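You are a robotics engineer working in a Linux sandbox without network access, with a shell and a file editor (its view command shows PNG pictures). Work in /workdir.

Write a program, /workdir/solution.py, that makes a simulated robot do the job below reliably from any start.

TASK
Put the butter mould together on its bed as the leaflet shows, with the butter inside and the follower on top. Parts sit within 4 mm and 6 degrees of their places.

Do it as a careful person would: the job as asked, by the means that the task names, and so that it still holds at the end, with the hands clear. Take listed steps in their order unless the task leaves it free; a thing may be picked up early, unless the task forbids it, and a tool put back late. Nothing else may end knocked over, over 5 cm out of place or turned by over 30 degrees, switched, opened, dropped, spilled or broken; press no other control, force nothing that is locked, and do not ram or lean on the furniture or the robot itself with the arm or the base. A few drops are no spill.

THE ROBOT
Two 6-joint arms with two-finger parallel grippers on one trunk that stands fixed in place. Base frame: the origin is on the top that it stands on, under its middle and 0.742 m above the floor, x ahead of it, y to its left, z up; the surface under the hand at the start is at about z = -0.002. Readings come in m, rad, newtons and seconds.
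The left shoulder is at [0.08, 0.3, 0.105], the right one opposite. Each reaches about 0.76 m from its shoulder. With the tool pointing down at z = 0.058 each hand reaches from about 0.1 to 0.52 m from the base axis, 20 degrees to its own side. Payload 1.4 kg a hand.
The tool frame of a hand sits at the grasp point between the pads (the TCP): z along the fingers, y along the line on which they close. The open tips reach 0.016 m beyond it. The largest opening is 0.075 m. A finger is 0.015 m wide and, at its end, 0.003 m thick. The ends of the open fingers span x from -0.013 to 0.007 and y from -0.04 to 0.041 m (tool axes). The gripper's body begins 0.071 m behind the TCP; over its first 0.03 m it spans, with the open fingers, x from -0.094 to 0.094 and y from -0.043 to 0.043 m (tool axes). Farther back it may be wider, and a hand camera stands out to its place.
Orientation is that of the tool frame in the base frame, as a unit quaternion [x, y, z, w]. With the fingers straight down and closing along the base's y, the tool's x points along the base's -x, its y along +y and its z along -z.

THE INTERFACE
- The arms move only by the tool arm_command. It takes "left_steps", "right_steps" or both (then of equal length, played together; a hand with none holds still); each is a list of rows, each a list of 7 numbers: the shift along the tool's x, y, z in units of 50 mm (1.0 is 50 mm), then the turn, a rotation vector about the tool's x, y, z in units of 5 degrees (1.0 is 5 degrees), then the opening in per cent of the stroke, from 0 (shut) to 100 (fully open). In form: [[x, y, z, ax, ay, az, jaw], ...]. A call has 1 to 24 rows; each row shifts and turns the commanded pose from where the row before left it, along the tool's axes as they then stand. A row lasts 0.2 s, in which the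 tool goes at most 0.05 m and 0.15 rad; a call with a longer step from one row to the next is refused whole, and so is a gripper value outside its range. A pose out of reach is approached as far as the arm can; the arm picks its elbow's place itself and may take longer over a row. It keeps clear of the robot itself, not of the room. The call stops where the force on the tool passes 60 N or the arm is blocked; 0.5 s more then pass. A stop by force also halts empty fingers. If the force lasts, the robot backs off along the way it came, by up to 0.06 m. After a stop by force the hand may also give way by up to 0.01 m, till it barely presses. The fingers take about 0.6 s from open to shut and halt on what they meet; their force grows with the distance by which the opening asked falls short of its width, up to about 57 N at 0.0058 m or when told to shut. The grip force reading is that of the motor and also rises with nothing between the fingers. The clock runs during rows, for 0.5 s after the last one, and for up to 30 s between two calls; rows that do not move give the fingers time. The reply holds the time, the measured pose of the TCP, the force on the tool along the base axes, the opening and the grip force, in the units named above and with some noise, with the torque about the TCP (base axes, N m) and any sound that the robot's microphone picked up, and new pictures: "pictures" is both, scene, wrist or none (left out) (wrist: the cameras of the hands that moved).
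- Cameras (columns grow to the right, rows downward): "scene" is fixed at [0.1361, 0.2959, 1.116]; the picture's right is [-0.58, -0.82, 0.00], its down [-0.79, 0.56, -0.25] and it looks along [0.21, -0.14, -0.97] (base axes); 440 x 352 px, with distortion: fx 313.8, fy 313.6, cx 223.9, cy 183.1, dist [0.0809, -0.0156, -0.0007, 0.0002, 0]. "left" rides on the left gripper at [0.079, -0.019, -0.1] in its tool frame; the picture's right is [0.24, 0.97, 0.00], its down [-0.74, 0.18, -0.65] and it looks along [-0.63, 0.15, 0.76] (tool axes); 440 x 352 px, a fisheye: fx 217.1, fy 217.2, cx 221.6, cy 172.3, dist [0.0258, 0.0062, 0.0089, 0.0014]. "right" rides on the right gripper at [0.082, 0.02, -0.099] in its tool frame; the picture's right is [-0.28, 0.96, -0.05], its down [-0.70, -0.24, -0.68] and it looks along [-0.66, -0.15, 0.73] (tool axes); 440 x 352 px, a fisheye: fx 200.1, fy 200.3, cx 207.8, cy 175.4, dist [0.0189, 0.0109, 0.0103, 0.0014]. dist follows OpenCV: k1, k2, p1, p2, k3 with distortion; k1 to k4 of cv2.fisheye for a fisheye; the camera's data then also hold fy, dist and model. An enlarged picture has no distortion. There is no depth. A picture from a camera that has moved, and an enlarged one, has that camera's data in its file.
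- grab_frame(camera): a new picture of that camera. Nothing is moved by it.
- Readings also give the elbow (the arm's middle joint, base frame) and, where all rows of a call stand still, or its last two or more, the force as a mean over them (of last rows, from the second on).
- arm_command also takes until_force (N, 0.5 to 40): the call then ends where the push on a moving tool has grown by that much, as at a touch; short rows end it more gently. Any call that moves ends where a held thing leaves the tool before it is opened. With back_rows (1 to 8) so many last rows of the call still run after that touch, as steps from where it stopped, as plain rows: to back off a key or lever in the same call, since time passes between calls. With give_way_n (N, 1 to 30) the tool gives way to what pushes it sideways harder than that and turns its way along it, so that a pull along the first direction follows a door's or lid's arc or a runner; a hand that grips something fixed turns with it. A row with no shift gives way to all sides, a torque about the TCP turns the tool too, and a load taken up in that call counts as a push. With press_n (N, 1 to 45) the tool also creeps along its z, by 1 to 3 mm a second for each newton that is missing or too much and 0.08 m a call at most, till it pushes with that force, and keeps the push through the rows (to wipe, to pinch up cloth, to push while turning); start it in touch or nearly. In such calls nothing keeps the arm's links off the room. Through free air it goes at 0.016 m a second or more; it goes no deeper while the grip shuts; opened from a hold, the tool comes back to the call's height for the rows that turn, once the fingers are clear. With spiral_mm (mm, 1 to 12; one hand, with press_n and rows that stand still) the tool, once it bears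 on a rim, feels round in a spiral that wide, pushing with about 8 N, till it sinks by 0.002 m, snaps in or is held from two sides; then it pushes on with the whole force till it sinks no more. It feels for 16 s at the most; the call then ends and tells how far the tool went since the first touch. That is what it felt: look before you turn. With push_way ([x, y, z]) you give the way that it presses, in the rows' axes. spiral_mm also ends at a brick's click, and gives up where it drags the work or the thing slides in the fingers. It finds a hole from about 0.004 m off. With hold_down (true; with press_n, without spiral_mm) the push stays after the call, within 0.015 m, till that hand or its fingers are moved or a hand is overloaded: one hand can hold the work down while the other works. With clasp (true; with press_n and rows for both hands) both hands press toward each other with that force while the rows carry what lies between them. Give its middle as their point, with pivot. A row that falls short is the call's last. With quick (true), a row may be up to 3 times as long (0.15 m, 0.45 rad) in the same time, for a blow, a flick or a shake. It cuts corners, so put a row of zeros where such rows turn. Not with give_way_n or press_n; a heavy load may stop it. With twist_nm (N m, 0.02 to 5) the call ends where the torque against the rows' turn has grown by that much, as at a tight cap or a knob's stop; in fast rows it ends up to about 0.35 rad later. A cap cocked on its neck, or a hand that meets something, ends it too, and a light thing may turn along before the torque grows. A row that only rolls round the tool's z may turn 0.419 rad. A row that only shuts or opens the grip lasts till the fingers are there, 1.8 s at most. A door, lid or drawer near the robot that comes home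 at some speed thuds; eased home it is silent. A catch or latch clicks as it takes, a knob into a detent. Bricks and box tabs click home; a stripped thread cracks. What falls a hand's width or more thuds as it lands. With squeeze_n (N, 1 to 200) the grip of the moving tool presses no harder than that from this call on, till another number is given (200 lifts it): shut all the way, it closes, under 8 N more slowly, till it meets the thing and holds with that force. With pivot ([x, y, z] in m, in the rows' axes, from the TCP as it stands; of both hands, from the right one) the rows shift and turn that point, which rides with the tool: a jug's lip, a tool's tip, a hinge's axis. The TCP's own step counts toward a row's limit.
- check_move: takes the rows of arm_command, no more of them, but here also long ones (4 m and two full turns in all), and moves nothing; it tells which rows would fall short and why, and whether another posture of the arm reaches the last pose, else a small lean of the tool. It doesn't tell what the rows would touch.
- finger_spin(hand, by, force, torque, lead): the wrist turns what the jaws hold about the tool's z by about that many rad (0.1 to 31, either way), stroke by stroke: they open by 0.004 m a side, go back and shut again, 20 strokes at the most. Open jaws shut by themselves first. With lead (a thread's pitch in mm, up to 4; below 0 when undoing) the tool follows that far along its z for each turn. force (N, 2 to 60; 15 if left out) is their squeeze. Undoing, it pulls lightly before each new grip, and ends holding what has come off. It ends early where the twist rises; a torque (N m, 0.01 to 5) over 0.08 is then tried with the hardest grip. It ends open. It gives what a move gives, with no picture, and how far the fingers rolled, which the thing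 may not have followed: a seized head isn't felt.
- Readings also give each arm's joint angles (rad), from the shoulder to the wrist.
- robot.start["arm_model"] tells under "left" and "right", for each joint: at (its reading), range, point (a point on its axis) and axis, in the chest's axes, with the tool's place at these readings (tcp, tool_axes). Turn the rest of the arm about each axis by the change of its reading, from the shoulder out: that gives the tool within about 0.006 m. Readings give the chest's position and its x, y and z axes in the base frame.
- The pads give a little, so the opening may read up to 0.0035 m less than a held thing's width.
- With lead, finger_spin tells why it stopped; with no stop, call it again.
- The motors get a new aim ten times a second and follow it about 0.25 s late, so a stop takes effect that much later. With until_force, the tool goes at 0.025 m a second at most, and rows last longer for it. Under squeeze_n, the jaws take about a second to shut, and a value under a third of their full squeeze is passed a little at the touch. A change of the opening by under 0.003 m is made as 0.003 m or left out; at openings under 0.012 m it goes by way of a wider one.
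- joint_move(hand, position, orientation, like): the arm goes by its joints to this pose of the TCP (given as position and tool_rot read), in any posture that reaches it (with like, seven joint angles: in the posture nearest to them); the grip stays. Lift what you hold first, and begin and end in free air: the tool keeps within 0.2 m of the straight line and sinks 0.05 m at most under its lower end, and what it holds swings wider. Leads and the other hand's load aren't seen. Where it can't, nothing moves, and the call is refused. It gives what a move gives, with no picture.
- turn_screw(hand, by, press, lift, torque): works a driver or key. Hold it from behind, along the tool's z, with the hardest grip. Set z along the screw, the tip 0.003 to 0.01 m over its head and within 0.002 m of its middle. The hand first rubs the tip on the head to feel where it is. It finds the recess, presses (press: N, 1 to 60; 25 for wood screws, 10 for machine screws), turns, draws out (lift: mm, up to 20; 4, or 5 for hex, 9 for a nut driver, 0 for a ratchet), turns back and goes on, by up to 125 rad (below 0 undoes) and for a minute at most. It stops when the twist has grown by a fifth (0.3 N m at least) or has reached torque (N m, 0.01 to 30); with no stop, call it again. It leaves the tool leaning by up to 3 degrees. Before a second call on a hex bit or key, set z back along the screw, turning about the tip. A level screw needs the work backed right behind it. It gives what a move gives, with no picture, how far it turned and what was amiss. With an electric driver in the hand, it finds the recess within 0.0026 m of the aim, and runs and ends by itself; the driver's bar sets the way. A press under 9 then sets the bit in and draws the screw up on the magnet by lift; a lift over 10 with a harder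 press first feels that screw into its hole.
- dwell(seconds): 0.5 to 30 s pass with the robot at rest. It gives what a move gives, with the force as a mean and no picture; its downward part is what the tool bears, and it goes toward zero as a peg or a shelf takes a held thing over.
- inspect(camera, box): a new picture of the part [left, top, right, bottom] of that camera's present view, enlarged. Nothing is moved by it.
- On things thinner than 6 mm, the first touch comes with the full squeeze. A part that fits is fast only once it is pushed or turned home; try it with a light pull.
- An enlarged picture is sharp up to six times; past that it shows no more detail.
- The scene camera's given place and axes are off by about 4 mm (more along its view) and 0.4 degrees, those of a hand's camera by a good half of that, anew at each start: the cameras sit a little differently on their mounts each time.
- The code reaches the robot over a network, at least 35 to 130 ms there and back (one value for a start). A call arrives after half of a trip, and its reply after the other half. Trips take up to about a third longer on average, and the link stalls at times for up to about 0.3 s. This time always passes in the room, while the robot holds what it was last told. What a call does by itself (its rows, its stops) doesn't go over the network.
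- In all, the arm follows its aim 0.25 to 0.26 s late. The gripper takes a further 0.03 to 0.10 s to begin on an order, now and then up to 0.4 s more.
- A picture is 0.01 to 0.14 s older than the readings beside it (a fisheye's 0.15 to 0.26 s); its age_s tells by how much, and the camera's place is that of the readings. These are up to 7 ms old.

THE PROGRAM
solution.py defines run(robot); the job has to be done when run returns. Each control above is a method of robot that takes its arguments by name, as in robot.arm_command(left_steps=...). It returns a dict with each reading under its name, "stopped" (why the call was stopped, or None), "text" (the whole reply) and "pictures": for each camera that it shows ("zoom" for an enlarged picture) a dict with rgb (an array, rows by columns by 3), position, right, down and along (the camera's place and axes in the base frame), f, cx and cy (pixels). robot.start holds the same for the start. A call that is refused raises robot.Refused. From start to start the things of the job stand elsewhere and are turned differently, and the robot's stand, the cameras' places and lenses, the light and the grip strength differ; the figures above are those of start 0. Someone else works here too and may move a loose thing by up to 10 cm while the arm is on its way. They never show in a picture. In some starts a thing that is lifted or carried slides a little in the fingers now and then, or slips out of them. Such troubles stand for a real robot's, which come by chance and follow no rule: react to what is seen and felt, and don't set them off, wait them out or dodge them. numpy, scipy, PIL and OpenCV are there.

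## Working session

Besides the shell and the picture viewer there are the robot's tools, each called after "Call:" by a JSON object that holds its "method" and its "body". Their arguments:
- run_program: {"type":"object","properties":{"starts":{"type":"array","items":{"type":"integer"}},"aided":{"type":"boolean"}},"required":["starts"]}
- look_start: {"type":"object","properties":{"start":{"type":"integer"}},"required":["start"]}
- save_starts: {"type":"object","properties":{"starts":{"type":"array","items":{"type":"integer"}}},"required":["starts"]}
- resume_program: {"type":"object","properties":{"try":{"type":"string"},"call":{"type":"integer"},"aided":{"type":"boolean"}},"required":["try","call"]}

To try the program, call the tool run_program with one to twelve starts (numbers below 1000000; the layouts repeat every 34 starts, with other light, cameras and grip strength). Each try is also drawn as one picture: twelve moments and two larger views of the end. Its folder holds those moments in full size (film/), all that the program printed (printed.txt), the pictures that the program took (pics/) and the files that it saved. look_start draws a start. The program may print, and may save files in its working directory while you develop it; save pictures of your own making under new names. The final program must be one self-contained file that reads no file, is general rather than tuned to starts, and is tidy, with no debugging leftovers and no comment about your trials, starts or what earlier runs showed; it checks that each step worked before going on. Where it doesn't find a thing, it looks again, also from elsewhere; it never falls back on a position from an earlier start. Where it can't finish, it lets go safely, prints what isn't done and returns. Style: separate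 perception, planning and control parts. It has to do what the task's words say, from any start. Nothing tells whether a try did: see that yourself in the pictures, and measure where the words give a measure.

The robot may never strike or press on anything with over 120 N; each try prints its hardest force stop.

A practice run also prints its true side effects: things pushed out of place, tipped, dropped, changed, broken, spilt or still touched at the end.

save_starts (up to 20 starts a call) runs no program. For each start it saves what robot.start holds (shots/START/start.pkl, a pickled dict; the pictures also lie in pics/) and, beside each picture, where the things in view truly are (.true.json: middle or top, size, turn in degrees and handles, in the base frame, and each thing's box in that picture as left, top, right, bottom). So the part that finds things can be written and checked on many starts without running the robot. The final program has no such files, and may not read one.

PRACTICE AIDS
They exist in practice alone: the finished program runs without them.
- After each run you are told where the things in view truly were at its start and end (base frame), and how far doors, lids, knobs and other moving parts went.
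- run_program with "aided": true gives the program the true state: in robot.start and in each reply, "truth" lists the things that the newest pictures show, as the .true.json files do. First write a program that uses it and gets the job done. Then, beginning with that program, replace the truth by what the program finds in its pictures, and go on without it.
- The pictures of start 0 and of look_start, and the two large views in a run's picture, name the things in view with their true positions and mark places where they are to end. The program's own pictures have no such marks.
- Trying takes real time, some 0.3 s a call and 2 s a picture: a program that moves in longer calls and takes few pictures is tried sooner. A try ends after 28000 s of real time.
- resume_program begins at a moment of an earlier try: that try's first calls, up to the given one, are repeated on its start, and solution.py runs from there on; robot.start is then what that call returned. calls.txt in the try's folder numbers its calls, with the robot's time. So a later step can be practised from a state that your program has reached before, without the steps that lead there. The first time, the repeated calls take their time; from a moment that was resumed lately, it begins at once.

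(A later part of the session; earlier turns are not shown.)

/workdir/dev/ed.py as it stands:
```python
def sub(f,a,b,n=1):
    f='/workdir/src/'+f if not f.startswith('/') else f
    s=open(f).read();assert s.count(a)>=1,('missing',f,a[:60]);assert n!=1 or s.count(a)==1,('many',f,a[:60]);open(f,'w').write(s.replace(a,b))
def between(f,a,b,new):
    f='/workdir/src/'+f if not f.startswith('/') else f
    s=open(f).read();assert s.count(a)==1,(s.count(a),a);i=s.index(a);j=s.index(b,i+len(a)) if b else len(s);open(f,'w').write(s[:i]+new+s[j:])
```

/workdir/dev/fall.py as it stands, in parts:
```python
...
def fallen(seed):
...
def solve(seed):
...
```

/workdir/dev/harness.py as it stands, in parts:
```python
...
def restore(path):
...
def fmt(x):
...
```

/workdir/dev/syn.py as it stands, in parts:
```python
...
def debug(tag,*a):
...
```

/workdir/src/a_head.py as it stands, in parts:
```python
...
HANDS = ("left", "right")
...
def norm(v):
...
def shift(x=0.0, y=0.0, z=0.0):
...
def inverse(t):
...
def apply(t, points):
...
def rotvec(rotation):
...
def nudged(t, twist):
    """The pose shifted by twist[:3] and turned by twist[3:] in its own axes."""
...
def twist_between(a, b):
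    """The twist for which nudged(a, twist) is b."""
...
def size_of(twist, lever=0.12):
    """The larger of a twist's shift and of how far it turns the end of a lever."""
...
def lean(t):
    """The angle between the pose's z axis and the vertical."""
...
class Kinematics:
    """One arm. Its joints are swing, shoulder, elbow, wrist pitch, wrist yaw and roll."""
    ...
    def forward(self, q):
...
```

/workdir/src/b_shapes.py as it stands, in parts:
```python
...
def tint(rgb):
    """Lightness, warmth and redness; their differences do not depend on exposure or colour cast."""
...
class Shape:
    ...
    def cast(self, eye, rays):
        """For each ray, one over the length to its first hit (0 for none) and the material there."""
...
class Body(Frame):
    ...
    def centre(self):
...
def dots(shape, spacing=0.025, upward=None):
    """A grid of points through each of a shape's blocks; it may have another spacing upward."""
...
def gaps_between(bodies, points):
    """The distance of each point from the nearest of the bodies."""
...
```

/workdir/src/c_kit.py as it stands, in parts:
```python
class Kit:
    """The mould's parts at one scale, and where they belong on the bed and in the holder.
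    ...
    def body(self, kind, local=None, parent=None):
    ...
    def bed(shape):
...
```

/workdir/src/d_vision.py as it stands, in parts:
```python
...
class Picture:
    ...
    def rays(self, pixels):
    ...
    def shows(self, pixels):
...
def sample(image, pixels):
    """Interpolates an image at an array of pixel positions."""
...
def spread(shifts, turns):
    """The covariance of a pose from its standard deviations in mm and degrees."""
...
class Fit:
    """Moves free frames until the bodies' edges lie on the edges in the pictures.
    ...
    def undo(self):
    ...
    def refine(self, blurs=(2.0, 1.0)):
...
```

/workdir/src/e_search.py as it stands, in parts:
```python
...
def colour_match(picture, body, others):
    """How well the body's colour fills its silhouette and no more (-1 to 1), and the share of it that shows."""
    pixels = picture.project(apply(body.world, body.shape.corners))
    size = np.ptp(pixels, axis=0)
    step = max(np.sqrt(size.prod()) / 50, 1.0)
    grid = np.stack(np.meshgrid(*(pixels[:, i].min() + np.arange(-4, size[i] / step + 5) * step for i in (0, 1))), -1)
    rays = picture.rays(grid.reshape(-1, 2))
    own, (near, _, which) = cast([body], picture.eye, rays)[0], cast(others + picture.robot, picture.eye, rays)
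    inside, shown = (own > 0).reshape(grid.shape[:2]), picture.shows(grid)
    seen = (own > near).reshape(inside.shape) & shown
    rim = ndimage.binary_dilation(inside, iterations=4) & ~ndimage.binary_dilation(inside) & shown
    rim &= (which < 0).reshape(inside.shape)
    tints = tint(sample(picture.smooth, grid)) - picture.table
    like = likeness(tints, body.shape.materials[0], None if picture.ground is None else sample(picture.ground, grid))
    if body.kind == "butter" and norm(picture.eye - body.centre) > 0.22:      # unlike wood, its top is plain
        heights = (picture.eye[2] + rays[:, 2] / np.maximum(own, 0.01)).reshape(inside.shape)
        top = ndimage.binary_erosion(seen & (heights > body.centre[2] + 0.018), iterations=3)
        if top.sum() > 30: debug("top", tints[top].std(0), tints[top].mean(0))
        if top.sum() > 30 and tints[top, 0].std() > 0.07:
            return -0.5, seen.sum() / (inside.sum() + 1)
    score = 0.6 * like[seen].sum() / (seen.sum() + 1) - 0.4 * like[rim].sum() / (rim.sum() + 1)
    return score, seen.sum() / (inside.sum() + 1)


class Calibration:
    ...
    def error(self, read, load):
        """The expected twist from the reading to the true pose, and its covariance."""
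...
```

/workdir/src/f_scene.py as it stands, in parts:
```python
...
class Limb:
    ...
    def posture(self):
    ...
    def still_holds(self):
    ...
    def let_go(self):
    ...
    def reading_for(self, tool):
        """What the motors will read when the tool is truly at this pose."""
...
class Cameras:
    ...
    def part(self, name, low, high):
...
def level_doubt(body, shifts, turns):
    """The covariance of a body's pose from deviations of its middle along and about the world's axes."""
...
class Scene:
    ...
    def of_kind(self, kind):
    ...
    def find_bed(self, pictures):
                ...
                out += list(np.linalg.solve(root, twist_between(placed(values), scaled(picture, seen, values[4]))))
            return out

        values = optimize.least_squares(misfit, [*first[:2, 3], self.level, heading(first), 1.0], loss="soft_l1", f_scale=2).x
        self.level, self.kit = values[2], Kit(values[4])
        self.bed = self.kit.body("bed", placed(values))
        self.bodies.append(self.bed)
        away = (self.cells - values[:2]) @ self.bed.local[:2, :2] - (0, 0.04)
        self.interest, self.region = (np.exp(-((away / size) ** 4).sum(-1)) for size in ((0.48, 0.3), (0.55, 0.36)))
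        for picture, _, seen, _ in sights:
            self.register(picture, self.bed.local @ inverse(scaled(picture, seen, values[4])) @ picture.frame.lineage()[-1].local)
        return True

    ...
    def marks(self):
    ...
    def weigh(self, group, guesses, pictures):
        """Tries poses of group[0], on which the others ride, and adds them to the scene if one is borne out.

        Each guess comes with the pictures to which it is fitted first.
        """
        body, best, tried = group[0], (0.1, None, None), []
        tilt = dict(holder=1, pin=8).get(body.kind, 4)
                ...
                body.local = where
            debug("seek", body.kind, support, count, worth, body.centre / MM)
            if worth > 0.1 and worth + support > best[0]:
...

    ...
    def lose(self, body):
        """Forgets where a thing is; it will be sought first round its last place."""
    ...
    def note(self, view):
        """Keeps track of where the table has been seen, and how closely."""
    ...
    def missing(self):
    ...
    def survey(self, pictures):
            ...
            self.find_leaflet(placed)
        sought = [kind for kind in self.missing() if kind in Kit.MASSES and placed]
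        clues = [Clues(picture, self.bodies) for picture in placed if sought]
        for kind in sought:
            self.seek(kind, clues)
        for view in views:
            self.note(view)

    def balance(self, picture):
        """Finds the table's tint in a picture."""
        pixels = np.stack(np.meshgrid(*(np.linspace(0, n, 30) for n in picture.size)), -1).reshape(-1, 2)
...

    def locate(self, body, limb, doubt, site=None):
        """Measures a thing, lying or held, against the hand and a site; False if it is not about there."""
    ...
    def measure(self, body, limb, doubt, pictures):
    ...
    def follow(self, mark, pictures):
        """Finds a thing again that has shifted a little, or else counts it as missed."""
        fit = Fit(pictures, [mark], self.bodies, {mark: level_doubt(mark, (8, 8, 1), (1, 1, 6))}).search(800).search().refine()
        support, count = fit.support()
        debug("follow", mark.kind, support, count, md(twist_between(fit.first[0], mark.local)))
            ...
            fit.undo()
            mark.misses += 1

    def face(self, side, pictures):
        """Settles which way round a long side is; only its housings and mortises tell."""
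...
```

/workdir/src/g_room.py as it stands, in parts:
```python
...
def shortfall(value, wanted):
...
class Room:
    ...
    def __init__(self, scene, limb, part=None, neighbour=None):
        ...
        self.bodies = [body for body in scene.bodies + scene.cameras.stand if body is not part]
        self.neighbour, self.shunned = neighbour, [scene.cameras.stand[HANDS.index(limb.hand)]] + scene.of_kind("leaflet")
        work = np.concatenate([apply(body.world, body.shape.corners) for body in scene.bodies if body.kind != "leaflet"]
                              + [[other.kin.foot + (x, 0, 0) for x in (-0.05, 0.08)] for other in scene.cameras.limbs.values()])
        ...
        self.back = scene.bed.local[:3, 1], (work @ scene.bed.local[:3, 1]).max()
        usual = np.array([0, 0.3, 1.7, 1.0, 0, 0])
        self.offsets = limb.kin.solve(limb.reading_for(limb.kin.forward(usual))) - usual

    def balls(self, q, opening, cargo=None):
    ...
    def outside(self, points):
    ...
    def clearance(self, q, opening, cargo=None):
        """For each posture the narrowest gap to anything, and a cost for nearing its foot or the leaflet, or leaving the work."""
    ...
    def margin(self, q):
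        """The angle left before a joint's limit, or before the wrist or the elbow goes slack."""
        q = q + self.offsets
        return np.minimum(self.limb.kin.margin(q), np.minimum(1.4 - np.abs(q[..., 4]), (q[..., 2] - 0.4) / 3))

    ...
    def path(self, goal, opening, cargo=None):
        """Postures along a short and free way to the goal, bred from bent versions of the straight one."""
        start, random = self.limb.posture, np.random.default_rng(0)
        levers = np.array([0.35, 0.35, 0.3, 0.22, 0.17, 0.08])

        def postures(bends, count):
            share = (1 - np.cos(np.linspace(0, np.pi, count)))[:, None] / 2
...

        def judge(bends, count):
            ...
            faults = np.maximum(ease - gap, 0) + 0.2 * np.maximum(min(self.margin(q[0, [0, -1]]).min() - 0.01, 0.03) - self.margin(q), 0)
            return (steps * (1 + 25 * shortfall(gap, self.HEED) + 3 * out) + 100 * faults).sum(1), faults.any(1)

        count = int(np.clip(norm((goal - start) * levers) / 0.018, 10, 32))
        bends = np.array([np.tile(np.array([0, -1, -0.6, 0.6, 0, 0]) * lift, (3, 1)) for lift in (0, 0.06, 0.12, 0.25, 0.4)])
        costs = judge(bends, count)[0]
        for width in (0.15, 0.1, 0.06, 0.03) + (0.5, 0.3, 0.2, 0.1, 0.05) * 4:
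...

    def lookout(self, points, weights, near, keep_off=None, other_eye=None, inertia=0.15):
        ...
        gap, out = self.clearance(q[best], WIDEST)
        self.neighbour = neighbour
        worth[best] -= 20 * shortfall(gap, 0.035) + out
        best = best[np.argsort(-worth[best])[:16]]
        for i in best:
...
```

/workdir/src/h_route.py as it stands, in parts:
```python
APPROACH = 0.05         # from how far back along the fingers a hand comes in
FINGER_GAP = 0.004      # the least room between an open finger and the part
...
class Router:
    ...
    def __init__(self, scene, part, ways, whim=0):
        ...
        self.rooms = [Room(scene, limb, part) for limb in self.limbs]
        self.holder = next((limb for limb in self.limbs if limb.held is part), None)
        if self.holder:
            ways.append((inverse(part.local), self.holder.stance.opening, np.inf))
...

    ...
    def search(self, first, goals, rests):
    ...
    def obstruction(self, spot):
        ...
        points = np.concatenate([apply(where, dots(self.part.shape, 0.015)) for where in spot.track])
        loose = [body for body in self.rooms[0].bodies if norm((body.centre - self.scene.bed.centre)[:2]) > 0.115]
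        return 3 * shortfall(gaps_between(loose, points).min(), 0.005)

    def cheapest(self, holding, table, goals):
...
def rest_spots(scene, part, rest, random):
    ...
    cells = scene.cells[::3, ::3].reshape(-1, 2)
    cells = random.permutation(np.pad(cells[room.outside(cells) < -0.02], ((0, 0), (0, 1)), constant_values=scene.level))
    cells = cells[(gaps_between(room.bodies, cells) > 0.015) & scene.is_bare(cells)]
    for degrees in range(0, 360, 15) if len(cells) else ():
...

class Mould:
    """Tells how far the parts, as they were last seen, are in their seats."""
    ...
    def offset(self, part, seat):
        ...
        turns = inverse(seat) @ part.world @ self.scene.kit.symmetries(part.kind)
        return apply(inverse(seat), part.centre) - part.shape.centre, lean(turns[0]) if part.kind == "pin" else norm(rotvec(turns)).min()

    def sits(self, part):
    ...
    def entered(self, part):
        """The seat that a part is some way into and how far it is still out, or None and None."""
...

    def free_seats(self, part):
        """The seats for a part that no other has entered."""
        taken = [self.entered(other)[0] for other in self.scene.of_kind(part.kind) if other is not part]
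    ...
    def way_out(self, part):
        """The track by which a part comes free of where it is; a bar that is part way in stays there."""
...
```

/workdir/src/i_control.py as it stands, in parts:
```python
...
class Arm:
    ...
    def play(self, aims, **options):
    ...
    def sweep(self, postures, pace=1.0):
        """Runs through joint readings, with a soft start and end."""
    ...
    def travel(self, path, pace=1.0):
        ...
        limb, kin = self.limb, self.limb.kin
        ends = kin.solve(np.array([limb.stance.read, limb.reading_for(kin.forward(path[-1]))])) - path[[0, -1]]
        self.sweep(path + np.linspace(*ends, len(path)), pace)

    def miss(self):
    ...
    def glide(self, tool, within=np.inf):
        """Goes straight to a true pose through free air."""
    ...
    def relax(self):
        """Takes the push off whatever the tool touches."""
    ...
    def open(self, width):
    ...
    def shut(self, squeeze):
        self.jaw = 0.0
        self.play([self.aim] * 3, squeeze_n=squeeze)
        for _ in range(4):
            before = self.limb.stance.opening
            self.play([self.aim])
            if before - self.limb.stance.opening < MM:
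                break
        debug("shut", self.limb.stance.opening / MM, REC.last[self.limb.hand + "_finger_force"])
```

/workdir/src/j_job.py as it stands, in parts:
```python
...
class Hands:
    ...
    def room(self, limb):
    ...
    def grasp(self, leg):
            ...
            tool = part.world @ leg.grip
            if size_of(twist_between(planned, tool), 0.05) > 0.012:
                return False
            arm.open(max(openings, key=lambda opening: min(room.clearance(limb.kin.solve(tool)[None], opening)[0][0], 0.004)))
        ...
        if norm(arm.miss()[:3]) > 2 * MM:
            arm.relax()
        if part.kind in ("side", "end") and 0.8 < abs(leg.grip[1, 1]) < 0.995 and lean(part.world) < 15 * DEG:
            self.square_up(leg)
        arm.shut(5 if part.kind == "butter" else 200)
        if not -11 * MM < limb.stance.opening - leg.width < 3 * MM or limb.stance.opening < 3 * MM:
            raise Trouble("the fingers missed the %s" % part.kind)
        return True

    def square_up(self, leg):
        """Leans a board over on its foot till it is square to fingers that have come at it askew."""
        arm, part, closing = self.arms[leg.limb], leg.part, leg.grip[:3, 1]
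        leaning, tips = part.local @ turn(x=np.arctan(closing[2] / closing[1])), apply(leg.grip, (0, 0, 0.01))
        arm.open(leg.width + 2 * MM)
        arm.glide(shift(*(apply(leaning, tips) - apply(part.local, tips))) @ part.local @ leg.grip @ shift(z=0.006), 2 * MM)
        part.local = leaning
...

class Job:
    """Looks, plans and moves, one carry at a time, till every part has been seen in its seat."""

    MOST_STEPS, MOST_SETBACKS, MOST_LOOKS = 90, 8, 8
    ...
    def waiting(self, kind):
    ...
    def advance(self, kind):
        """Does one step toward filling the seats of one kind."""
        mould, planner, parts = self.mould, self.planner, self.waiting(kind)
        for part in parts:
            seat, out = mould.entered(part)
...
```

```bash
cd /workdir && grep -E "^ *(413|414|415|420)\b" runs/025_start347/calls.txt | cut -c1-400; awk '$1==420' runs/025_start347/log.txt | cut -c1-500 | head -3; grep -n "class Kinematics" -A75 src/a_head.py
```

```text
413 383.6 s arm_command
414 388.4 s arm_command
415 393.7 s arm_command
420 397.8 s arm_command
420 576 TEXT time: 397.8 | left_position: [0.4334, -0.0763, 0.1684] | left_tool_rot: [0.711, 0.608, 0.278, 0.218] | left_wrist_force: [0.1, 1.7, -1.2] | left_torque: [-0.02, -0.02, 0.01] | left_grip_width: 0.0333 | left_finger_force: 0.1 | left_joint angles: [1.023, 1.169, 0.0, 0.019, 1.55, 2.187, -0.834] | left_elbow: [0.1972, 0.0762, 0.2081] | left hand out of reach, approached as far as the arm can: row 1 (row 1: joint 3, 4 
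420 576 TROUBLE a pose was out of reach
127:class Kinematics:
128-    """One arm. Its joints are swing, shoulder, elbow, wrist pitch, wrist yaw and roll."""
129-
130-    SHOULDER_OUT, SHOULDER_HEIGHT = 0.02, 0.105
131-    UPPER, FORE, FORE_BEND, WRIST = 0.264, 0.25224, 0.24017, 0.074
132-    TOOL = np.array([0.0441, 0.0, 0.16625])
133-    LOW = np.array([-2.58, -1.535, 0.30, -1.535, -1.535, -2.059])
134-    HIGH = np.array([2.58, 2.059, 3.05, 1.535, 1.535, 2.059])
135-
136-    def __init__(self, hand):
137-        self.side = 1 if hand == "left" else -1
138-        self.foot = np.array([0.06, 0.3 * self.side, 0.0])
139-
140-    def chain(self, q):
141-        """Shoulder, elbow, wrist pitch and wrist yaw points, and the tool pose."""
142-        q = np.asarray(q, float)
143-        out = np.stack([np.cos(q[..., 0]), np.sin(q[..., 0]), 0 * q[..., 0]], -1)
144-        points = [self.foot + self.SHOULDER_OUT * out + self.SHOULDER_HEIGHT * UP]
145-        pitch = q[..., 1] + q[..., 2] + q[..., 3]
146-        links = ((self.UPPER, q[..., 1]), (self.FORE, q[..., 1] + q[..., 2] - self.FORE_BEND), (self.WRIST, pitch))
147-        for length, angle in links:
148-            points.append(points[-1] + length * (np.sin(angle)[..., None] * out + np.cos(angle)[..., None] * UP))
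149-        tool = np.zeros(q.shape[:-1] + (4, 4))
150-        tool[..., :3, :3] = (axis_turns(2, q[..., 0]) @ axis_turns(1, pitch)
151-                             @ axis_turns(0, q[..., 4]) @ axis_turns(2, q[..., 5]))
152-        tool[..., :3, 3] = points[-1] + tool[..., :3, :3] @ self.TOOL
153-        tool[..., 3, 3] = 1
154-        return np.stack(points, -2), tool
155-
156-    def forward(self, q):
157-        return self.chain(q)[1]
158-
159-    def jacobian(self, q):
160-        """The tool's twist for a turn of each joint, as columns."""
161-        return twist_between(self.forward(q), self.forward(q + 1e-5 * np.eye(6))).T / 1e-5
162-
163-    def solve(self, tool):
164-        """Joint angles for tool poses; margin() tells whether the arm can take them."""
165-        wrist = tool[..., :3, 3] - tool[..., :3, :3] @ self.TOOL - self.foot
166-        swing = np.arctan2(wrist[..., 1], wrist[..., 0])
167-        r = axis_turns(2, -swing) @ tool[..., :3, :3]
168-        pitch = np.arctan2(r[..., 0, 2], r[..., 2, 2]) % (2 * np.pi)
169-        yaw = -np.arcsin(np.clip(r[..., 1, 2], -1, 1))
170-        roll = np.arctan2(r[..., 1, 0], r[..., 1, 1])
171-        out = norm(wrist[..., :2]) - self.SHOULDER_OUT - self.WRIST * np.sin(pitch)
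172-        up = wrist[..., 2] - self.SHOULDER_HEIGHT - self.WRIST * np.cos(pitch)
173-        cosine = (out ** 2 + up ** 2 - self.UPPER ** 2 - self.FORE ** 2) / (2 * self.UPPER * self.FORE)
174-        bend = np.arccos(np.clip(cosine, -1, 1)) - np.maximum(cosine - 1, 0)
175-        shoulder = np.arctan2(out, up) - np.arctan2(self.FORE * np.sin(bend), self.UPPER + self.FORE * np.cos(bend))
176-        elbow = bend + self.FORE_BEND
177-        return np.stack([swing, shoulder, elbow, pitch - shoulder - elbow, yaw, roll], -1)
178-
179-    def margin(self, q):
180-        """The angle left to the nearest joint limit; negative where out of reach."""
181-        return np.minimum(q - self.LOW, self.HIGH - q).min(-1)
```

```bash
cd /workdir && export OMP_NUM_THREADS=1 OPENBLAS_NUM_THREADS=1 && cat > /tmp/e.py <<'EOF'
exec(open('/workdir/dev/ed.py').read())
# --- room
sub('g_room.py','''        self.neighbour, self.shunned = neighbour, [scene.cameras.stand[HANDS.index(limb.hand)]] + scene.of_kind("leaflet")
''','''        self.neighbour = neighbour
        self.shunned = [scene.cameras.stand[i] for i in (HANDS.index(limb.hand), 2)] + scene.of_kind("leaflet")
''')
sub('g_room.py','''        usual = np.array([0, 0.3, 1.7, 1.0, 0, 0])
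        self.offsets = limb.kin.solve(limb.reading_for(limb.kin.forward(usual))) - usual
''','''        swing = np.arctan2(*(scene.bed.centre - limb.kin.foot)[1::-1])
        read = np.array([(swing, 0.3, 1.7, 1.0, 0, 0), (swing, 0.95, 0.65, 1.1, 0, 0)])      # folded and stretched
        true = limb.kin.solve(np.array([nudged(tool, limb.calibration.error(tool, limb.load)[0]) for tool in limb.kin.forward(read)]))
        self.offsets, self.slacks = read - true, self.slack(true)

    @staticmethod
    def slack(q):
        """How strongly the joint angles answer to a shift of the wrist."""
        return 1 / np.maximum(q[..., 2:3] - Kinematics.FORE_BEND, 0.15)
''')
sub('g_room.py','''        q = q + self.offsets
''','''        share = np.minimum((self.slack(q) - self.slacks[0]) / (self.slacks[1] - self.slacks[0]), 2.5)
        q = q + self.offsets[0] + share * (self.offsets[1] - self.offsets[0])
''')
sub('g_room.py','''        levers = np.array([0.35, 0.35, 0.3, 0.22, 0.17, 0.08])
''','''        levers = np.array([0.35, 0.35, 0.3, 0.22, 0.17, 0.08])
        heed, lowness = (self.HEED, 0) if cargo is None else (0.028, 30)      # a part is carried low
''')
sub('g_room.py','''            return (steps * (1 + 25 * shortfall(gap, self.HEED) + 3 * out) + 100 * faults).sum(1), faults.any(1)
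''','''            height = np.maximum(self.limb.kin.forward(q)[..., 2, 3] - 0.07, 0)
            return (steps * (1 + 25 * shortfall(gap, heed) + 3 * out + lowness * height) + 100 * faults).sum(1), faults.any(1)
''')
sub('g_room.py','''        bends = np.array([np.tile(np.array([0, -1, -0.6, 0.6, 0, 0]) * lift, (3, 1)) for lift in (0, 0.06, 0.12, 0.25, 0.4)])
''','''        lifts = [(0, 0, 0), (0, -0.06, 0), (0.25, 0.25, 0.25), (0.4, 0.4, 0.4)]
        lifts += [np.multiply(form, lift) for form in ((1, 0, 1), (1, 0.5, 1), (1, -0.3, 0), (0, -0.3, 1)) for lift in (0.05, 0.1, 0.2)]
        bends = np.array([np.outer(lift, (0, -1, -0.6, 0.6, 0, 0)) for lift in lifts])
''')
# --- control
sub('i_control.py','''        ends = kin.solve(np.array([limb.stance.read, limb.reading_for(kin.forward(path[-1]))])) - path[[0, -1]]
        self.sweep(path + np.linspace(*ends, len(path)), pace)
''','''        knots = np.linspace(0, len(path) - 1, 7).astype(int)
        offsets = kin.solve(np.array([limb.stance.read, *map(limb.reading_for, kin.forward(path[knots[1:]]))])) - path[knots]
        self.sweep(path + np.transpose([np.interp(np.arange(len(path)), knots, column) for column in offsets.T]), pace)
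''')
sub('i_control.py','''        self.play([self.aim] * 3, squeeze_n=squeeze)
        for _ in range(4):
''','''        self.play([self.aim] * 3, squeeze_n=squeeze)
        self.await_fingers()

    def await_fingers(self):
        for _ in range(8):
''')
# --- route
sub('h_route.py','''        loose = [body for body in self.rooms[0].bodies if norm((body.centre - self.scene.bed.centre)[:2]) > 0.115]
        return 3 * shortfall(gaps_between(loose, points).min(), 0.005)
''','''        return 3 * shortfall(gaps_between(self.loose, points).min(), 0.005)
''')
sub('h_route.py','''        self.holder = next((limb for limb in self.limbs if limb.held is part), None)
''','''        self.loose = [body for body in self.rooms[0].bodies if body is not scene.bed and Mould(scene).entered(body)[0] is None]
        self.holder = next((limb for limb in self.limbs if limb.held is part), None)
''')
sub('h_route.py','''    cells = random.permutation(np.pad(cells[room.outside(cells) < -0.02], ((0, 0), (0, 1)), constant_values=scene.level))
''','''    cells = cells[(room.outside(cells) < -0.02) & (cells[:, 0] > 0.12)]
    cells = random.permutation(np.pad(cells, ((0, 0), (0, 1)), constant_values=scene.level))
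''')
sub('h_route.py','''        return apply(inverse(seat), part.centre) - part.shape.centre, lean(turns[0]) if part.kind == "pin" else norm(rotvec(turns)).min()
''','''        away = apply(inverse(seat), part.centre) - part.shape.centre
        away[2] = max(away[2], away[2] / 4)      # a part can only seem to lie below its seat
        return away, lean(turns[0]) if part.kind == "pin" else norm(rotvec(turns)).min()
''')
sub('h_route.py','''    def free_seats(self, part):
''','''    def litters(self, part):
        """Tells whether a part lies loose on the bed."""
        return self.entered(part)[0] is None and gaps_between([self.scene.bed], apply(part.world, dots(part.shape)) * (1, 1, 0)).min() < -0.003

    def free_seats(self, part):
''')
# --- search
sub('e_search.py','''    rim &= (which < 0).reshape(inside.shape)
''','''    rim, unsure = rim & (which < 0).reshape(inside.shape), 0.3 * (rim & (which >= 0).reshape(inside.shape)).sum()
''')
sub('e_search.py','0.4 * like[rim].sum() / (rim.sum() + 1)','0.4 * (like[rim].sum() - 0.5 * unsure) / (rim.sum() + unsure + 1)')
sub('e_search.py','''    if body.kind == "butter" and norm(picture.eye - body.centre) > 0.22:      # unlike wood, its top is plain
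''','''    if body.kind == "butter" and picture.ground is not None and norm(picture.eye - body.centre) > 0.22:      # unlike wood, it is plain
''')
sub('f_scene.py','''        self.interest, self.region = (np.exp(-((away / size) ** 4).sum(-1)) for size in ((0.48, 0.3), (0.55, 0.36)))
''','''        self.interest, self.region = (np.exp(-((away / size) ** 4).sum(-1)) for size in ((0.48, 0.3), (0.55, 0.36)))
        self.region *= self.region > 0.15
''')
sub('f_scene.py','''            debug("seek", body.kind''','''            if any(old.kind == body.kind for old in self.lost):      # lying on other things, its colour tells little
                worth += 6 * max(support - 0.33, 0) * min(count / 400, 1)
            debug("seek", body.kind''')
sub('f_scene.py','''        sought = [kind for kind in self.missing() if kind in Kit.MASSES and placed]
''','''        if self.lost and placed:
            self.muster(placed)
        sought = [kind for kind in self.missing() if kind in Kit.MASSES and placed]
''')
sub('f_scene.py','''    def balance(self, picture):
''','''    def muster(self, pictures):
        """Checks on the things near a lost one, which may have struck them."""
        for mark in [mark for mark in self.marks() if mark is not self.bed and norm((mark.centre - self.lost[-1].centre)[:2]) < 0.25]:
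            fit = Fit(pictures, [mark], self.bodies, {mark: level_doubt(mark, 1.5, 1)}).refine()
            support, count = fit.support()
            fit.undo()
            debug("muster", mark.kind, support, count)
            if support < 0.27 and count > 150 and not self.follow(mark, pictures) and support < 0.14 and mark is not self.holder:
                self.lose(mark)

    def balance(self, picture):
''')
sub('f_scene.py','''        fit = Fit(pictures, [mark], self.bodies, {mark: level_doubt(mark, (8, 8, 1), (1, 1, 6))}).search(800).search().refine()
''','''        doubt = level_doubt(mark, (8, 8, 1), (1, 1, 6)) + spread(0, (10 * (mark.kind in ("side", "end")), 0, 0))
        fit = Fit(pictures, [mark], self.bodies, {mark: doubt}).search(800).search().refine()
''')
sub('f_scene.py','''            mark.misses += 1
''','''            mark.misses += 1
        return mark.misses == 0
''')
# --- job
sub('j_job.py','''            if size_of(twist_between(planned, tool), 0.05) > 0.012:
''','''            if size_of(twist_between(planned, tool), 0.05) > 0.012 or room.margin(limb.kin.solve(tool @ shift(z=-back))) < 0:
''')
between('j_job.py','''        arm.relax()
        if part and not limb.still_holds():''','''

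class Job:''','''        arm.relax()
        arm.await_fingers()
        if part and not limb.still_holds():
            limb.let_go()
            self.scene.lose(part)
        if limb.held:
            lift = self.mould.way_out(part)
            if gaps_between(self.room(limb).bodies, apply(limb.tool, limb.cargo)).min() < 0.01 or part.centre[2] < 0.05:
                arm.glide(lift[0] @ inverse(lift[1]) @ limb.tool)
            self.locate(part, limb, shifts=8, turns=10)
        elif self.room(limb).clearance(limb.posture[None], limb.stance.opening)[0][0] < 0.01:
            arm.open(limb.stance.opening + 2 * FINGER_GAP * (arm.jaw == 0))
            arm.glide(limb.tool @ shift(z=-APPROACH))
''')
sub('j_job.py','''        mould, planner, parts = self.mould, self.planner, self.waiting(kind)
''','''        mould, planner = self.mould, self.planner
        parts = [part for part in self.waiting(kind) if mould.litters(part) and planner.whim < 3] or self.waiting(kind)
''')
EOF
python /tmp/e.py; V="net found seek muster follow" python dev/det2.py 025_347:1226 025_347:1276 025_345:2059 025_345:102 025_345:131 2>&1 | cut -c1-150 | tr '\n' ';' | cut -c1-4000
```

```text
muster holder 0.66 794;muster side 0.56 790;muster end 0.19 231;follow end 0.20 246 [0.30 -2.17 0.39 -2.17 -0.04 -0.50];muster pin 0.55 116;muster side 0.25 817;follow side 0.24 795 [-0.15 0.32 -0.16 0.04 -0.22 0.15];muster end 0.65 100;muster bar 0.46 252;muster bar 0.27 549;muster pin 0.21 210;follow pin 0.21 210 [-1.57 0.48 0.10 -0.34 0.03 -0.23];muster butter 0.26 242;follow butter 0.53 154 [0.93 6.44 -2.60 0.22 0.02 0.47];net follower 1.35[-91.62 182.99 19.68] 1.35[-116.45 173.49 14.03] 1.32[-108.13 -255.84 23.13] 1.19[-108.03 -230.29 24.88];seek follower 0.17 320 -0.60 [-92.08 178.57 22.57];seek follower 0.15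 327 -0.60 [-106.90 -232.51 22.29];seek follower 0.19 346 -0.60 [-87.06 208.38 16.87];seek follower 0.19 328 -0.60 [-86.93 235.62 17.01];seek follower 0.22 419 -0.77 [303.25 -26.13 80.89];025_347:1226 7s MISSING follower;muster holder 0.62 1026;muster side 0.49 324;muster end 0.22 137;muster pin 0.36 161;muster side 0.42 771;muster end 0.47 119;muster bar 0.36 296;muster bar 0.28 349;muster pin 0.09 156;follow pin 0.10 226 [-3.51 15.81 0.32 -0.48 0.12 -0.09];muster butter 0.39 193;net follower 1.51[742.38 44.81 22.04] 1.48[838.01 -693.86 16.69] 1.47[851.29 -727.54 12.56] 1.36[819.90 -664.65 25.51];seek follower 0.21 60 -0.30 [840.12 -691.18 16.01];seek follower 0.27 60 -0.30 [822.94 -662.84 25.59];seek follower 0.24 67 -0.30 [820.34 -661.46 25.47];seek follower 0.16 62 -0.30 [831.79 -709.71 12.73];seek follower 0.15 398 -0.60 [302.29 46.35 179.39];seek follower 0.19 338 -0.69 [300.58 -30.18 80.02];net pin 2.52[843.15 -500.12 15.17] 2.50[862.78 -514.74 10.65] 2.48[798.44 -510.35 1.49] 2.46[793.49 -498.83 8.21];seek pin 0.15 151 -0.90 [858.37 -514.87 8.96];seek pin 0.19 98 -0.60 [794.52 -499.50 6.95];025_347:1276 8s MISSING follower pin;muster holder 0.66 965;muster side 0.43 747;muster bar 0.33 325;muster end 0.45 207;muster side 0.41 826;muster end 0.17 213;follow end 0.21 221 [1.46 -2.83 0.25 -2.47 -0.69 1.92];muster bar 0.36 462;muster pin 0.22 53;muster pin 0.44 106;muster block 0.48 393;muster butter 0.25 142;net follower 2.11[281.46 -4.85 101.67] 1.62[825.66 -607.00 29.13] 1.61[820.13 -640.15 20.83] 1.46[817.02 -659.33 23.16];seek follower 0.36 626 -0.30 [281.04 -4.93 101.89];seek follower 0.19 214 -0.42 [814.75 -650.47 25.27];025_345:2059 6s MISSING follower;muster holder 0.43 850;muster side 0.50 871;muster end 0.06 298;follow end 0.21 287 [0.73 8.97 0.81 -17.23 -0.12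 0.11];muster end 0.09 252;follow end 0.56 217 [1.29 1.59 1.62 16.37 -0.62 0.52];muster bar 0.62 768;net side 2.29[832.00 -628.92 27.21] 2.23[816.92 -612.81 33.27] 2.15[838.89 -611.99 27.32] 2.11[816.51 -551.16 31.09];seek side 0.16 689 -0.72 [835.84 -602.59 23.53];seek side 0.21 278 -0.34 [246.93 -38.49 41.34];net end 4.20[386.43 29.89 20.76] 3.24[386.01 29.40 31.42] 2.82[379.87 38.00 39.60] 2.51[381.35 25.17 30.96];seek end 0.42 454 1.02 [387.89 30.13 21.20];seek end 0.27 467 -0.18 [387.83 30.60 28.57];seek end 0.21 418 -0.61 [378.66 38.21 40.87];seek end 0.24 398 -0.45 [382.66 34.77 39.26];seek end 0.21 397 -0.60 [385.28 33.53 33.97];seek end 0.31 187 -0.70 [273.85 20.14 45.52];seek end 0.19 291 -0.90 [283.17 -91.17 44.70];found end 1.44;025_345:102 9s end 6 MISSING side;muster holder 0.42 847;muster side 0.45 905;muster end 0.06 206;follow end 0.12 208 [-2.08 -13.19 -0.13 -1.54 -0.08 -2.81];muster end 0.11 231;follow end 0.67 213 [0.60 2.37 1.57 17.00 0.08 0.05];muster bar 0.69 403;net side 1.52[441.56 -24.16 45.66] 1.48[811.22 -156.83 28.74] 1.33[442.40 -22.33 44.79] 1.27[795.14 23.37 28.56];seek side 0.53 1169 1.10 [445.08 -23.99 41.45];seek side 0.30 972 -0.90 [809.15 -158.50 28.97];seek side 0.31 923 -0.90 [800.89 33.99 29.21];seek side 0.25 1632 -0.90 [442.12 -27.42 34.51];seek side 0.31 794 -0.90 [792.04 77.61 30.80];seek side 0.30 1063 -0.90 [795.58 -7.74 30.65];found side 1.63;net end 2.11[377.51 39.38 54.50] 1.98[377.77 29.06 47.63] 1.73[377.25 28.88 56.91] 1.71[379.61 33.88 49.62];seek end 0.16 373 -0.80 [376.48 33.66 54.54];seek end
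```

```bash
cd /workdir && export OMP_NUM_THREADS=1 OPENBLAS_NUM_THREADS=1 && cat > /tmp/e.py <<'EOF'
exec(open('/workdir/dev/ed.py').read())
sub('f_scene.py','''        if self.lost and placed:
            self.muster(placed)
        sought = [kind for kind in self.missing() if kind in Kit.MASSES and placed]
''','''        sought, falls = [kind for kind in self.missing() if kind in Kit.MASSES and placed], self.lost[-1:] * bool(placed)
''')
sub('f_scene.py','''        for view in views:
            self.note(view)
''','''        for fallen in falls:
            self.muster(fallen.centre, placed)
        for view in views:
            self.note(view)
''')
between('f_scene.py','''    def muster(self, pictures):''','''            fit = Fit(pictures, [mark]''','''    def muster(self, place, pictures):
        """Checks on the loose things round a place where something has fallen."""
        for mark in [mark for mark in self.marks() if norm((mark.centre - place)[:2]) < 0.25 < 2 * norm(mark.centre - self.bed.centre)]:
''')
sub('/workdir/dev/det2.py','.sum(-1))\n','.sum(-1));S.region*=S.region>.15\n')
EOF
python /tmp/e.py; V="net seek ev" python dev/det2.py 025_347:1226 025_347:1276 025_345:2059 025_345:102 2>&1 | cut -c1-110 | tr '\n' ';' | cut -c1-3000
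```

```text
net follower 1.70[326.27 49.74 95.43] 1.26[-93.23 -239.01 19.27] 1.22[-63.13 201.73 21.53] 1.22[-97.34 176.43 ;ev 0.57 177 0.03 1.00;ev 0.47 307 -0.04 1.00;ev 0.52 309 0.12 1.00;seek follower 0.47 793 0.20 [326.67 49.05 93.60];ev 0.26 149 -0.14 1.00;ev 0.14 62 0.54 0.07;ev 0.12 168 0.36 0.94;seek follower 0.18 372 -0.63 [-66.66 203.24 17.72];ev 0.20 131 -0.14 1.00;ev 0.22 55 0.65 0.16;ev 0.18 139 0.47 0.84;seek follower 0.19 326 -0.57 [-86.96 237.44 17.02];ev 0.27 120 -0.03 0.92;ev 0.21 57 0.05 0.31;ev 0.27 234 -0.11 0.98;seek follower 0.22 419 -0.80 [303.25 -26.13 80.89];025_347:1226 5s fol 3 ;net follower 1.46[736.78 45.17 18.07] 1.35[749.17 3.67 15.15] 1.24[758.38 57.44 14.79] 1.13[699.14 16.69 30.75;ev 0.16 132 0.13 0.99;ev 0.04 16 -0.05 0.15;ev 0.16 194 0.20 1.00;seek follower 0.15 334 -0.65 [757.54 62.85 15.26];ev 0.22 141 -0.03 1.00;ev 0.10 23 0.23 0.31;ev 0.15 156 0.15 1.00;seek follower 0.16 325 -0.70 [705.77 49.67 11.61];ev 0.13 142 0.27 1.00;ev 0.54 33 0.21 0.20;ev 0.12 177 0.32 1.00;seek follower 0.16 395 -0.61 [751.49 -20.28 18.41];ev 0.15 146 0.28 1.00;ev 0.15 14 0.13 0.21;ev 0.18 182 0.26 1.00;seek follower 0.15 336 -0.64 [757.29 26.78 14.58];ev 0.31 146 0.05 1.00;ev 0.08 240 -0.16 0.95;ev 0.00 0 0.00 0.00;seek follower 0.15 398 -0.60 [302.29 46.35 179.39];ev 0.29 145 -0.01 0.96;ev 0.16 114 -0.03 0.61;ev 0.48 80 -0.04 0.25;seek follower 0.19 338 -0.69 [300.58 -30.18 80.02];025_347:1276 5s MISSING follower;net follower 2.12[281.36 -4.34 101.46] 1.20[358.03 -461.43 24.22] 1.19[275.94 -3.58 87.30] 1.13[330.07 -442.30;ev 0.40 201 0.10 1.00;ev 0.32 218 0.29 0.92;ev 0.43 215 0.39 0.65;seek follower 0.36 624 -0.29 [281.04 -4.93 101.89];ev 0.00 0 0.22 0.00;ev 0.24 121 0.32 0.99;ev 0.00 0 0.00 0.00;seek follower 0.25 112 -0.30 [357.31 -462.21 24.80];ev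 0.41 140 0.10 1.00;ev 0.17 158 0.05 0.76;ev 0.19 216 0.30 0.66;seek follower 0.21 517 -0.89 [274.66 -3.84 83.61];ev 0.00 0 0.20 0.00;ev 0.29 104 0.69 0.99;ev 0.00 0 0.00 0.00;seek follower 0.28 96 0.18 [331.97 -440.29 20.70];ev 0.00 0 0.20 0.00;ev 0.28 102 0.44 0.94;ev 0.00 0 0.00 0.00;seek follower 0.28 102 -0.07 [360.71 -412.72 22.20];ev 0.00 0 0.20 0.00;ev 0.25 99 0.50 0.97;ev 0.00 0 0.33 0.00;seek follower 0.24 98 -0.09 [345.38 -400.39 22.66];ev 0.00 0 0.20 0.00;ev 0.27 98 0.46 0.95;ev 0.00 0 0.00 0.00;seek follower 0.24 112 -0.06 [356.79 -435.55 22.56];025_345:2059 6s fol 444 ;net side 1.58[444.17 -20.67 44.30] 0.94[457.91 -31.08 21.38] 0.87[460.12 -57.90 20.97] 0.69[433.59 17.74 45.65;ev 0.58 364 0.06 0.93;ev 0.58 561 0.05 0.92;ev 0.41 348 0.49 0.99;seek side 0.52 1318 0.93 [445.21 -23.93 41.29];ev 0.20 226 -0.09 0.72;ev 0.17 365 -0.17 0.74;ev 0.23 338 -0.07 0.58;seek side 0.18 981 -0.90 [459.25 -24.44 17.78];ev 0.27 263 -0.05 0.72;ev 0.16 301 -0.11 0.64;ev 0.22 378 -0.01 0.65;seek side 0.16 1083 -0.90 [459.32 -58.29 18.77];ev 0.24 256 -0.38 0.93;ev 0.07 45 -0.19 0.04;ev 0.00 0 0.00 0.00;seek side 0.21 278 -0.34 [246.93 -38.49 41.34];025_345:102 7s sid 7 MISSING end;
```

```bash
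cd /workdir && export OMP_NUM_THREADS=1 OPENBLAS_NUM_THREADS=1 && cat > dev/hue.py <<'EOF'
exec(open('/workdir/dev/lib.py').read())
for r in sys.argv[1:]:
    D={}
    for f in sorted(glob.glob('runs/%s_start%s/look_*'%tuple(r.split('_'))))[::2]:
        S,b,limb,doubt,P=restore(f)
        if not S.measure(b,limb,doubt,P): continue
        p=P[0];grid=np.stack(np.meshgrid(*(np.arange(2,n,4) for n in p.size)),-1).reshape(-1,2);grid=grid[p.shows(grid)]
        which=cast(S.bodies+p.robot,p.eye,p.rays(grid))[2];t=tint(sample(p.smooth,grid))-p.table
        own=cast([b],p.eye,p.rays(grid))[0];near=cast([o for o in S.bodies if o is not b]+p.robot,p.eye,p.rays(grid))[0];m=own>near
        if m.sum()>15: D.setdefault((b.kind,limb.hand),[]).append(np.append(np.median(t[m],0),1.48*np.median(np.abs(t[m]-np.median(t[m],0)),0)))
    for k in sorted(D): a=np.array(D[k]);print(r,*k,len(a),'mean',fmt(a[:,:3].mean(0)),'between',fmt(a[:,:3].std(0)),'within',fmt(a[:,3:].mean(0)))
EOF
python dev/hue.py 025_347 > /tmp/h1 & python dev/hue.py 025_345 > /tmp/h2; wait; cat /tmp/h1 /tmp/h2; sed -n 5,22p src/b_shapes.py
```

```text
025_347 bar left 5 mean [-0.60 0.72 0.22] between [0.14 0.19 0.02] within [0.27 0.37 0.05]
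025_347 bar right 7 mean [-0.73 0.71 0.29] between [0.23 0.20 0.11] within [0.18 0.29 0.07]
025_347 butter left 5 mean [0.19 0.45 -0.05] between [0.11 0.04 0.01] within [0.13 0.07 0.02]
025_347 end left 8 mean [0.01 0.41 0.02] between [0.30 0.08 0.02] within [0.20 0.10 0.02]
025_347 end right 8 mean [-0.07 0.45 0.02] between [0.05 0.05 0.01] within [0.23 0.09 0.02]
025_347 follower left 2 mean [0.25 0.28 0.16] between [0.02 0.00 0.00] within [0.13 0.03 0.02]
025_347 pin right 7 mean [-0.33 0.85 -0.13] between [0.44 0.28 0.06] within [0.27 0.33 0.07]
025_347 side left 2 mean [0.28 0.27 0.04] between [0.05 0.01 0.00] within [0.07 0.03 0.01]
025_347 side right 11 mean [-0.24 0.35 0.08] between [0.20 0.05 0.01] within [0.16 0.06 0.02]
025_345 bar left 15 mean [-0.27 0.85 0.05] between [0.21 0.17 0.03] within [0.20 0.27 0.05]
025_345 bar right 13 mean [-0.64 0.89 0.14] between [0.27 0.22 0.17] within [0.22 0.29 0.12]
025_345 block right 3 mean [-0.58 0.62 0.16] between [0.10 0.08 0.00] within [0.41 0.35 0.07]
025_345 butter left 8 mean [0.43 0.52 -0.21] between [0.11 0.03 0.02] within [0.15 0.09 0.02]
025_345 butter right 4 mean [0.29 0.50 -0.21] between [0.12 0.06 0.01] within [0.16 0.06 0.02]
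025_345 end left 9 mean [-0.02 0.57 0.07] between [0.16 0.07 0.02] within [0.14 0.09 0.02]
025_345 end right 12 mean [-0.28 0.69 0.04] between [0.17 0.12 0.01] within [0.20 0.18 0.03]
025_345 follower right 1 mean [0.08 0.43 -0.05] between [0.00 0.00 0.00] within [0.24 0.08 0.02]
025_345 pin left 5 mean [-0.46 0.66 -0.15] between [0.13 0.12 0.07] within [0.75 0.19 0.15]
025_345 pin right 9 mean [-0.26 0.74 -0.18] between [0.42 0.08 0.09] within [0.38 0.23 0.09]
025_345 side left 6 mean [-0.14 0.48 0.18] between [0.11 0.07 0.01] within [0.12 0.08 0.02]
025_345 side right 3 mean [0.18 0.47 0.12] between [0.07 0.00 0.00] within [0.27 0.04 0.03]
# ======================================================================================

TABLE, WALNUT, MAPLE, TEAK, BRASS, BUTTER, BEECH, WHITE, HOLE, ROBOT = range(10)
TINTS, TINT_SPREADS = np.array([       # counted from the table's tint
    [(0.0, 0.0, 0.0), (0.3, 0.055, 0.028)], [(-0.5, 0.3, 0.16), (0.33, 0.2, 0.09)],
    [(-0.15, 0.53, 0.03), (0.4, 0.2, 0.1)], [(-0.55, 0.55, 0.19), (0.4, 0.27, 0.12)],
    [(-0.35, 0.7, -0.07), (0.45, 0.35, 0.1)], [(0.35, 0.44, -0.16), (0.25, 0.2, 0.07)],
    [(0.0, 0.46, 0.04), (0.35, 0.16, 0.09)], [(0.5, -0.1, -0.03), (0.2, 0.12, 0.06)],
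    [(-1.2, 0.0, 0.05), (0.4, 0.2, 0.1)], [(-0.8, -0.35, -0.03), (0.4, 0.2, 0.1)]], np.float32).transpose(1, 0, 2)
TINT_AXES = np.array([(0.25, 0.35, 0.15), (0.95, 0.07, -0.87), (0.825, -1.2, 0.375)], np.float32)


def tint(rgb):
    """Lightness, warmth and redness; their differences do not depend on exposure or colour cast."""
    return np.log(np.asarray(rgb, np.float32) + 10) @ TINT_AXES.T


class Shape:
```

```bash
cd /workdir && export OMP_NUM_THREADS=1 OPENBLAS_NUM_THREADS=1 && sed -n 22,36p src/b_shapes.py && grep -n "def finish" -A22 src/b_shapes.py; grep -n "colour_match\|likeness" src/*.py dev/*.py | cut -c1-150
```

```text
class Shape:
    """Convex solids, given in mm, with sample points along the edges that a camera can see."""

    def __init__(self, scale=1.0, spacing=1.5):
        self.mm, self.spacing = scale * MM, spacing
        self.hulls, self.materials, self.planes, self.lines, self.blocks = [], [], [], [], []

    def line(self, a, b, radius=(0, 0), outward=(0, 0, 0), hand=0, crease=False):
        """An edge. With a radius it is the outline of a rounded part, on one hand of its core."""
        a, b = np.array(a, float), np.array(b, float)
        count = max(1, int(norm(b - a) / self.spacing))
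        for share in (np.arange(count) + 0.5) / count:
            self.lines.append([*(a + share * (b - a)), *unit(b - a), radius[0] + share * (radius[1] - radius[0]),
                               *outward, hand, crease])

91:    def finish(self, *blocks):
92-        """Packs the shape for use; blocks are the boxes that a hand has to keep off."""
93-        rows = np.array(self.lines, float).reshape(-1, 12)
94-        rows = rows[np.unique((rows[:, [0, 1, 2, 10]] * (1, 1, 1, 9) / self.spacing * 1.5).round(), axis=0,
95-                              return_index=True)[1]]
96-        across = unit(np.cross(rows[:, 3:6], (0.21, 0.47, 0.86)))
97-        filled = 0
98-        for a in np.arange(8) * np.pi / 4:
99-            probe = rows[:, :3] + 0.3 * (np.cos(a) * across + np.sin(a) * np.cross(rows[:, 3:6], across))
100-            filled = filled + np.any([(probe @ p[:, :3].T + p[:, 3]).max(1, initial=-9) < 0 for p in self.planes], 0)
101-        rows = rows[(rows[:, 11] == 0) | ((filled != 4) & (filled != 8))]
102-        self.cores, self.tangents, self.radii = rows[:, :3] * self.mm, rows[:, 3:6], rows[:, 6] * self.mm
103-        self.outwards, self.hands = rows[:, 7:10], rows[:, 10]
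104-        self.owners = np.concatenate([np.full(len(p), i) for i, p in enumerate(self.planes)])
105-        self.planes = np.concatenate(self.planes) * (1, 1, 1, self.mm) + (0, 0, 0, 0.02 * MM)
106-        self.materials = np.array(self.materials)
107-        self.corners = np.concatenate(self.hulls)
108-        self.centre = (self.corners.min(0) + self.corners.max(0)) / 2
109-        self.radius = norm(self.corners - self.centre).max()
110-        self.blocks = np.array(blocks, float).reshape(-1, 3, 2) * self.mm
111-        return self
112-
113-    def edges(self, eye):
src/e_search.py:3:def likeness(tints, material, ground=None):
src/e_search.py:62:        maps = {material: likeness(self.tints[::coarse, ::coarse], material) * free
src/e_search.py:152:        like = likeness(self.tints, shape.materials[0], self.ground)
src/e_search.py:247:def colour_match(picture, body, others):
src/e_search.py:260:    like = likeness(tints, body.shape.materials[0], None if picture.ground is None else sample(picture.ground, grid))
src/f_scene.py:319:        colour, share = colour_match(picture, group[0], self.bodies + group[1:])
src/f_scene.py:473:        colour, share = colour_match(wide, body, [other for other in self.bodies if other is not body])
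```

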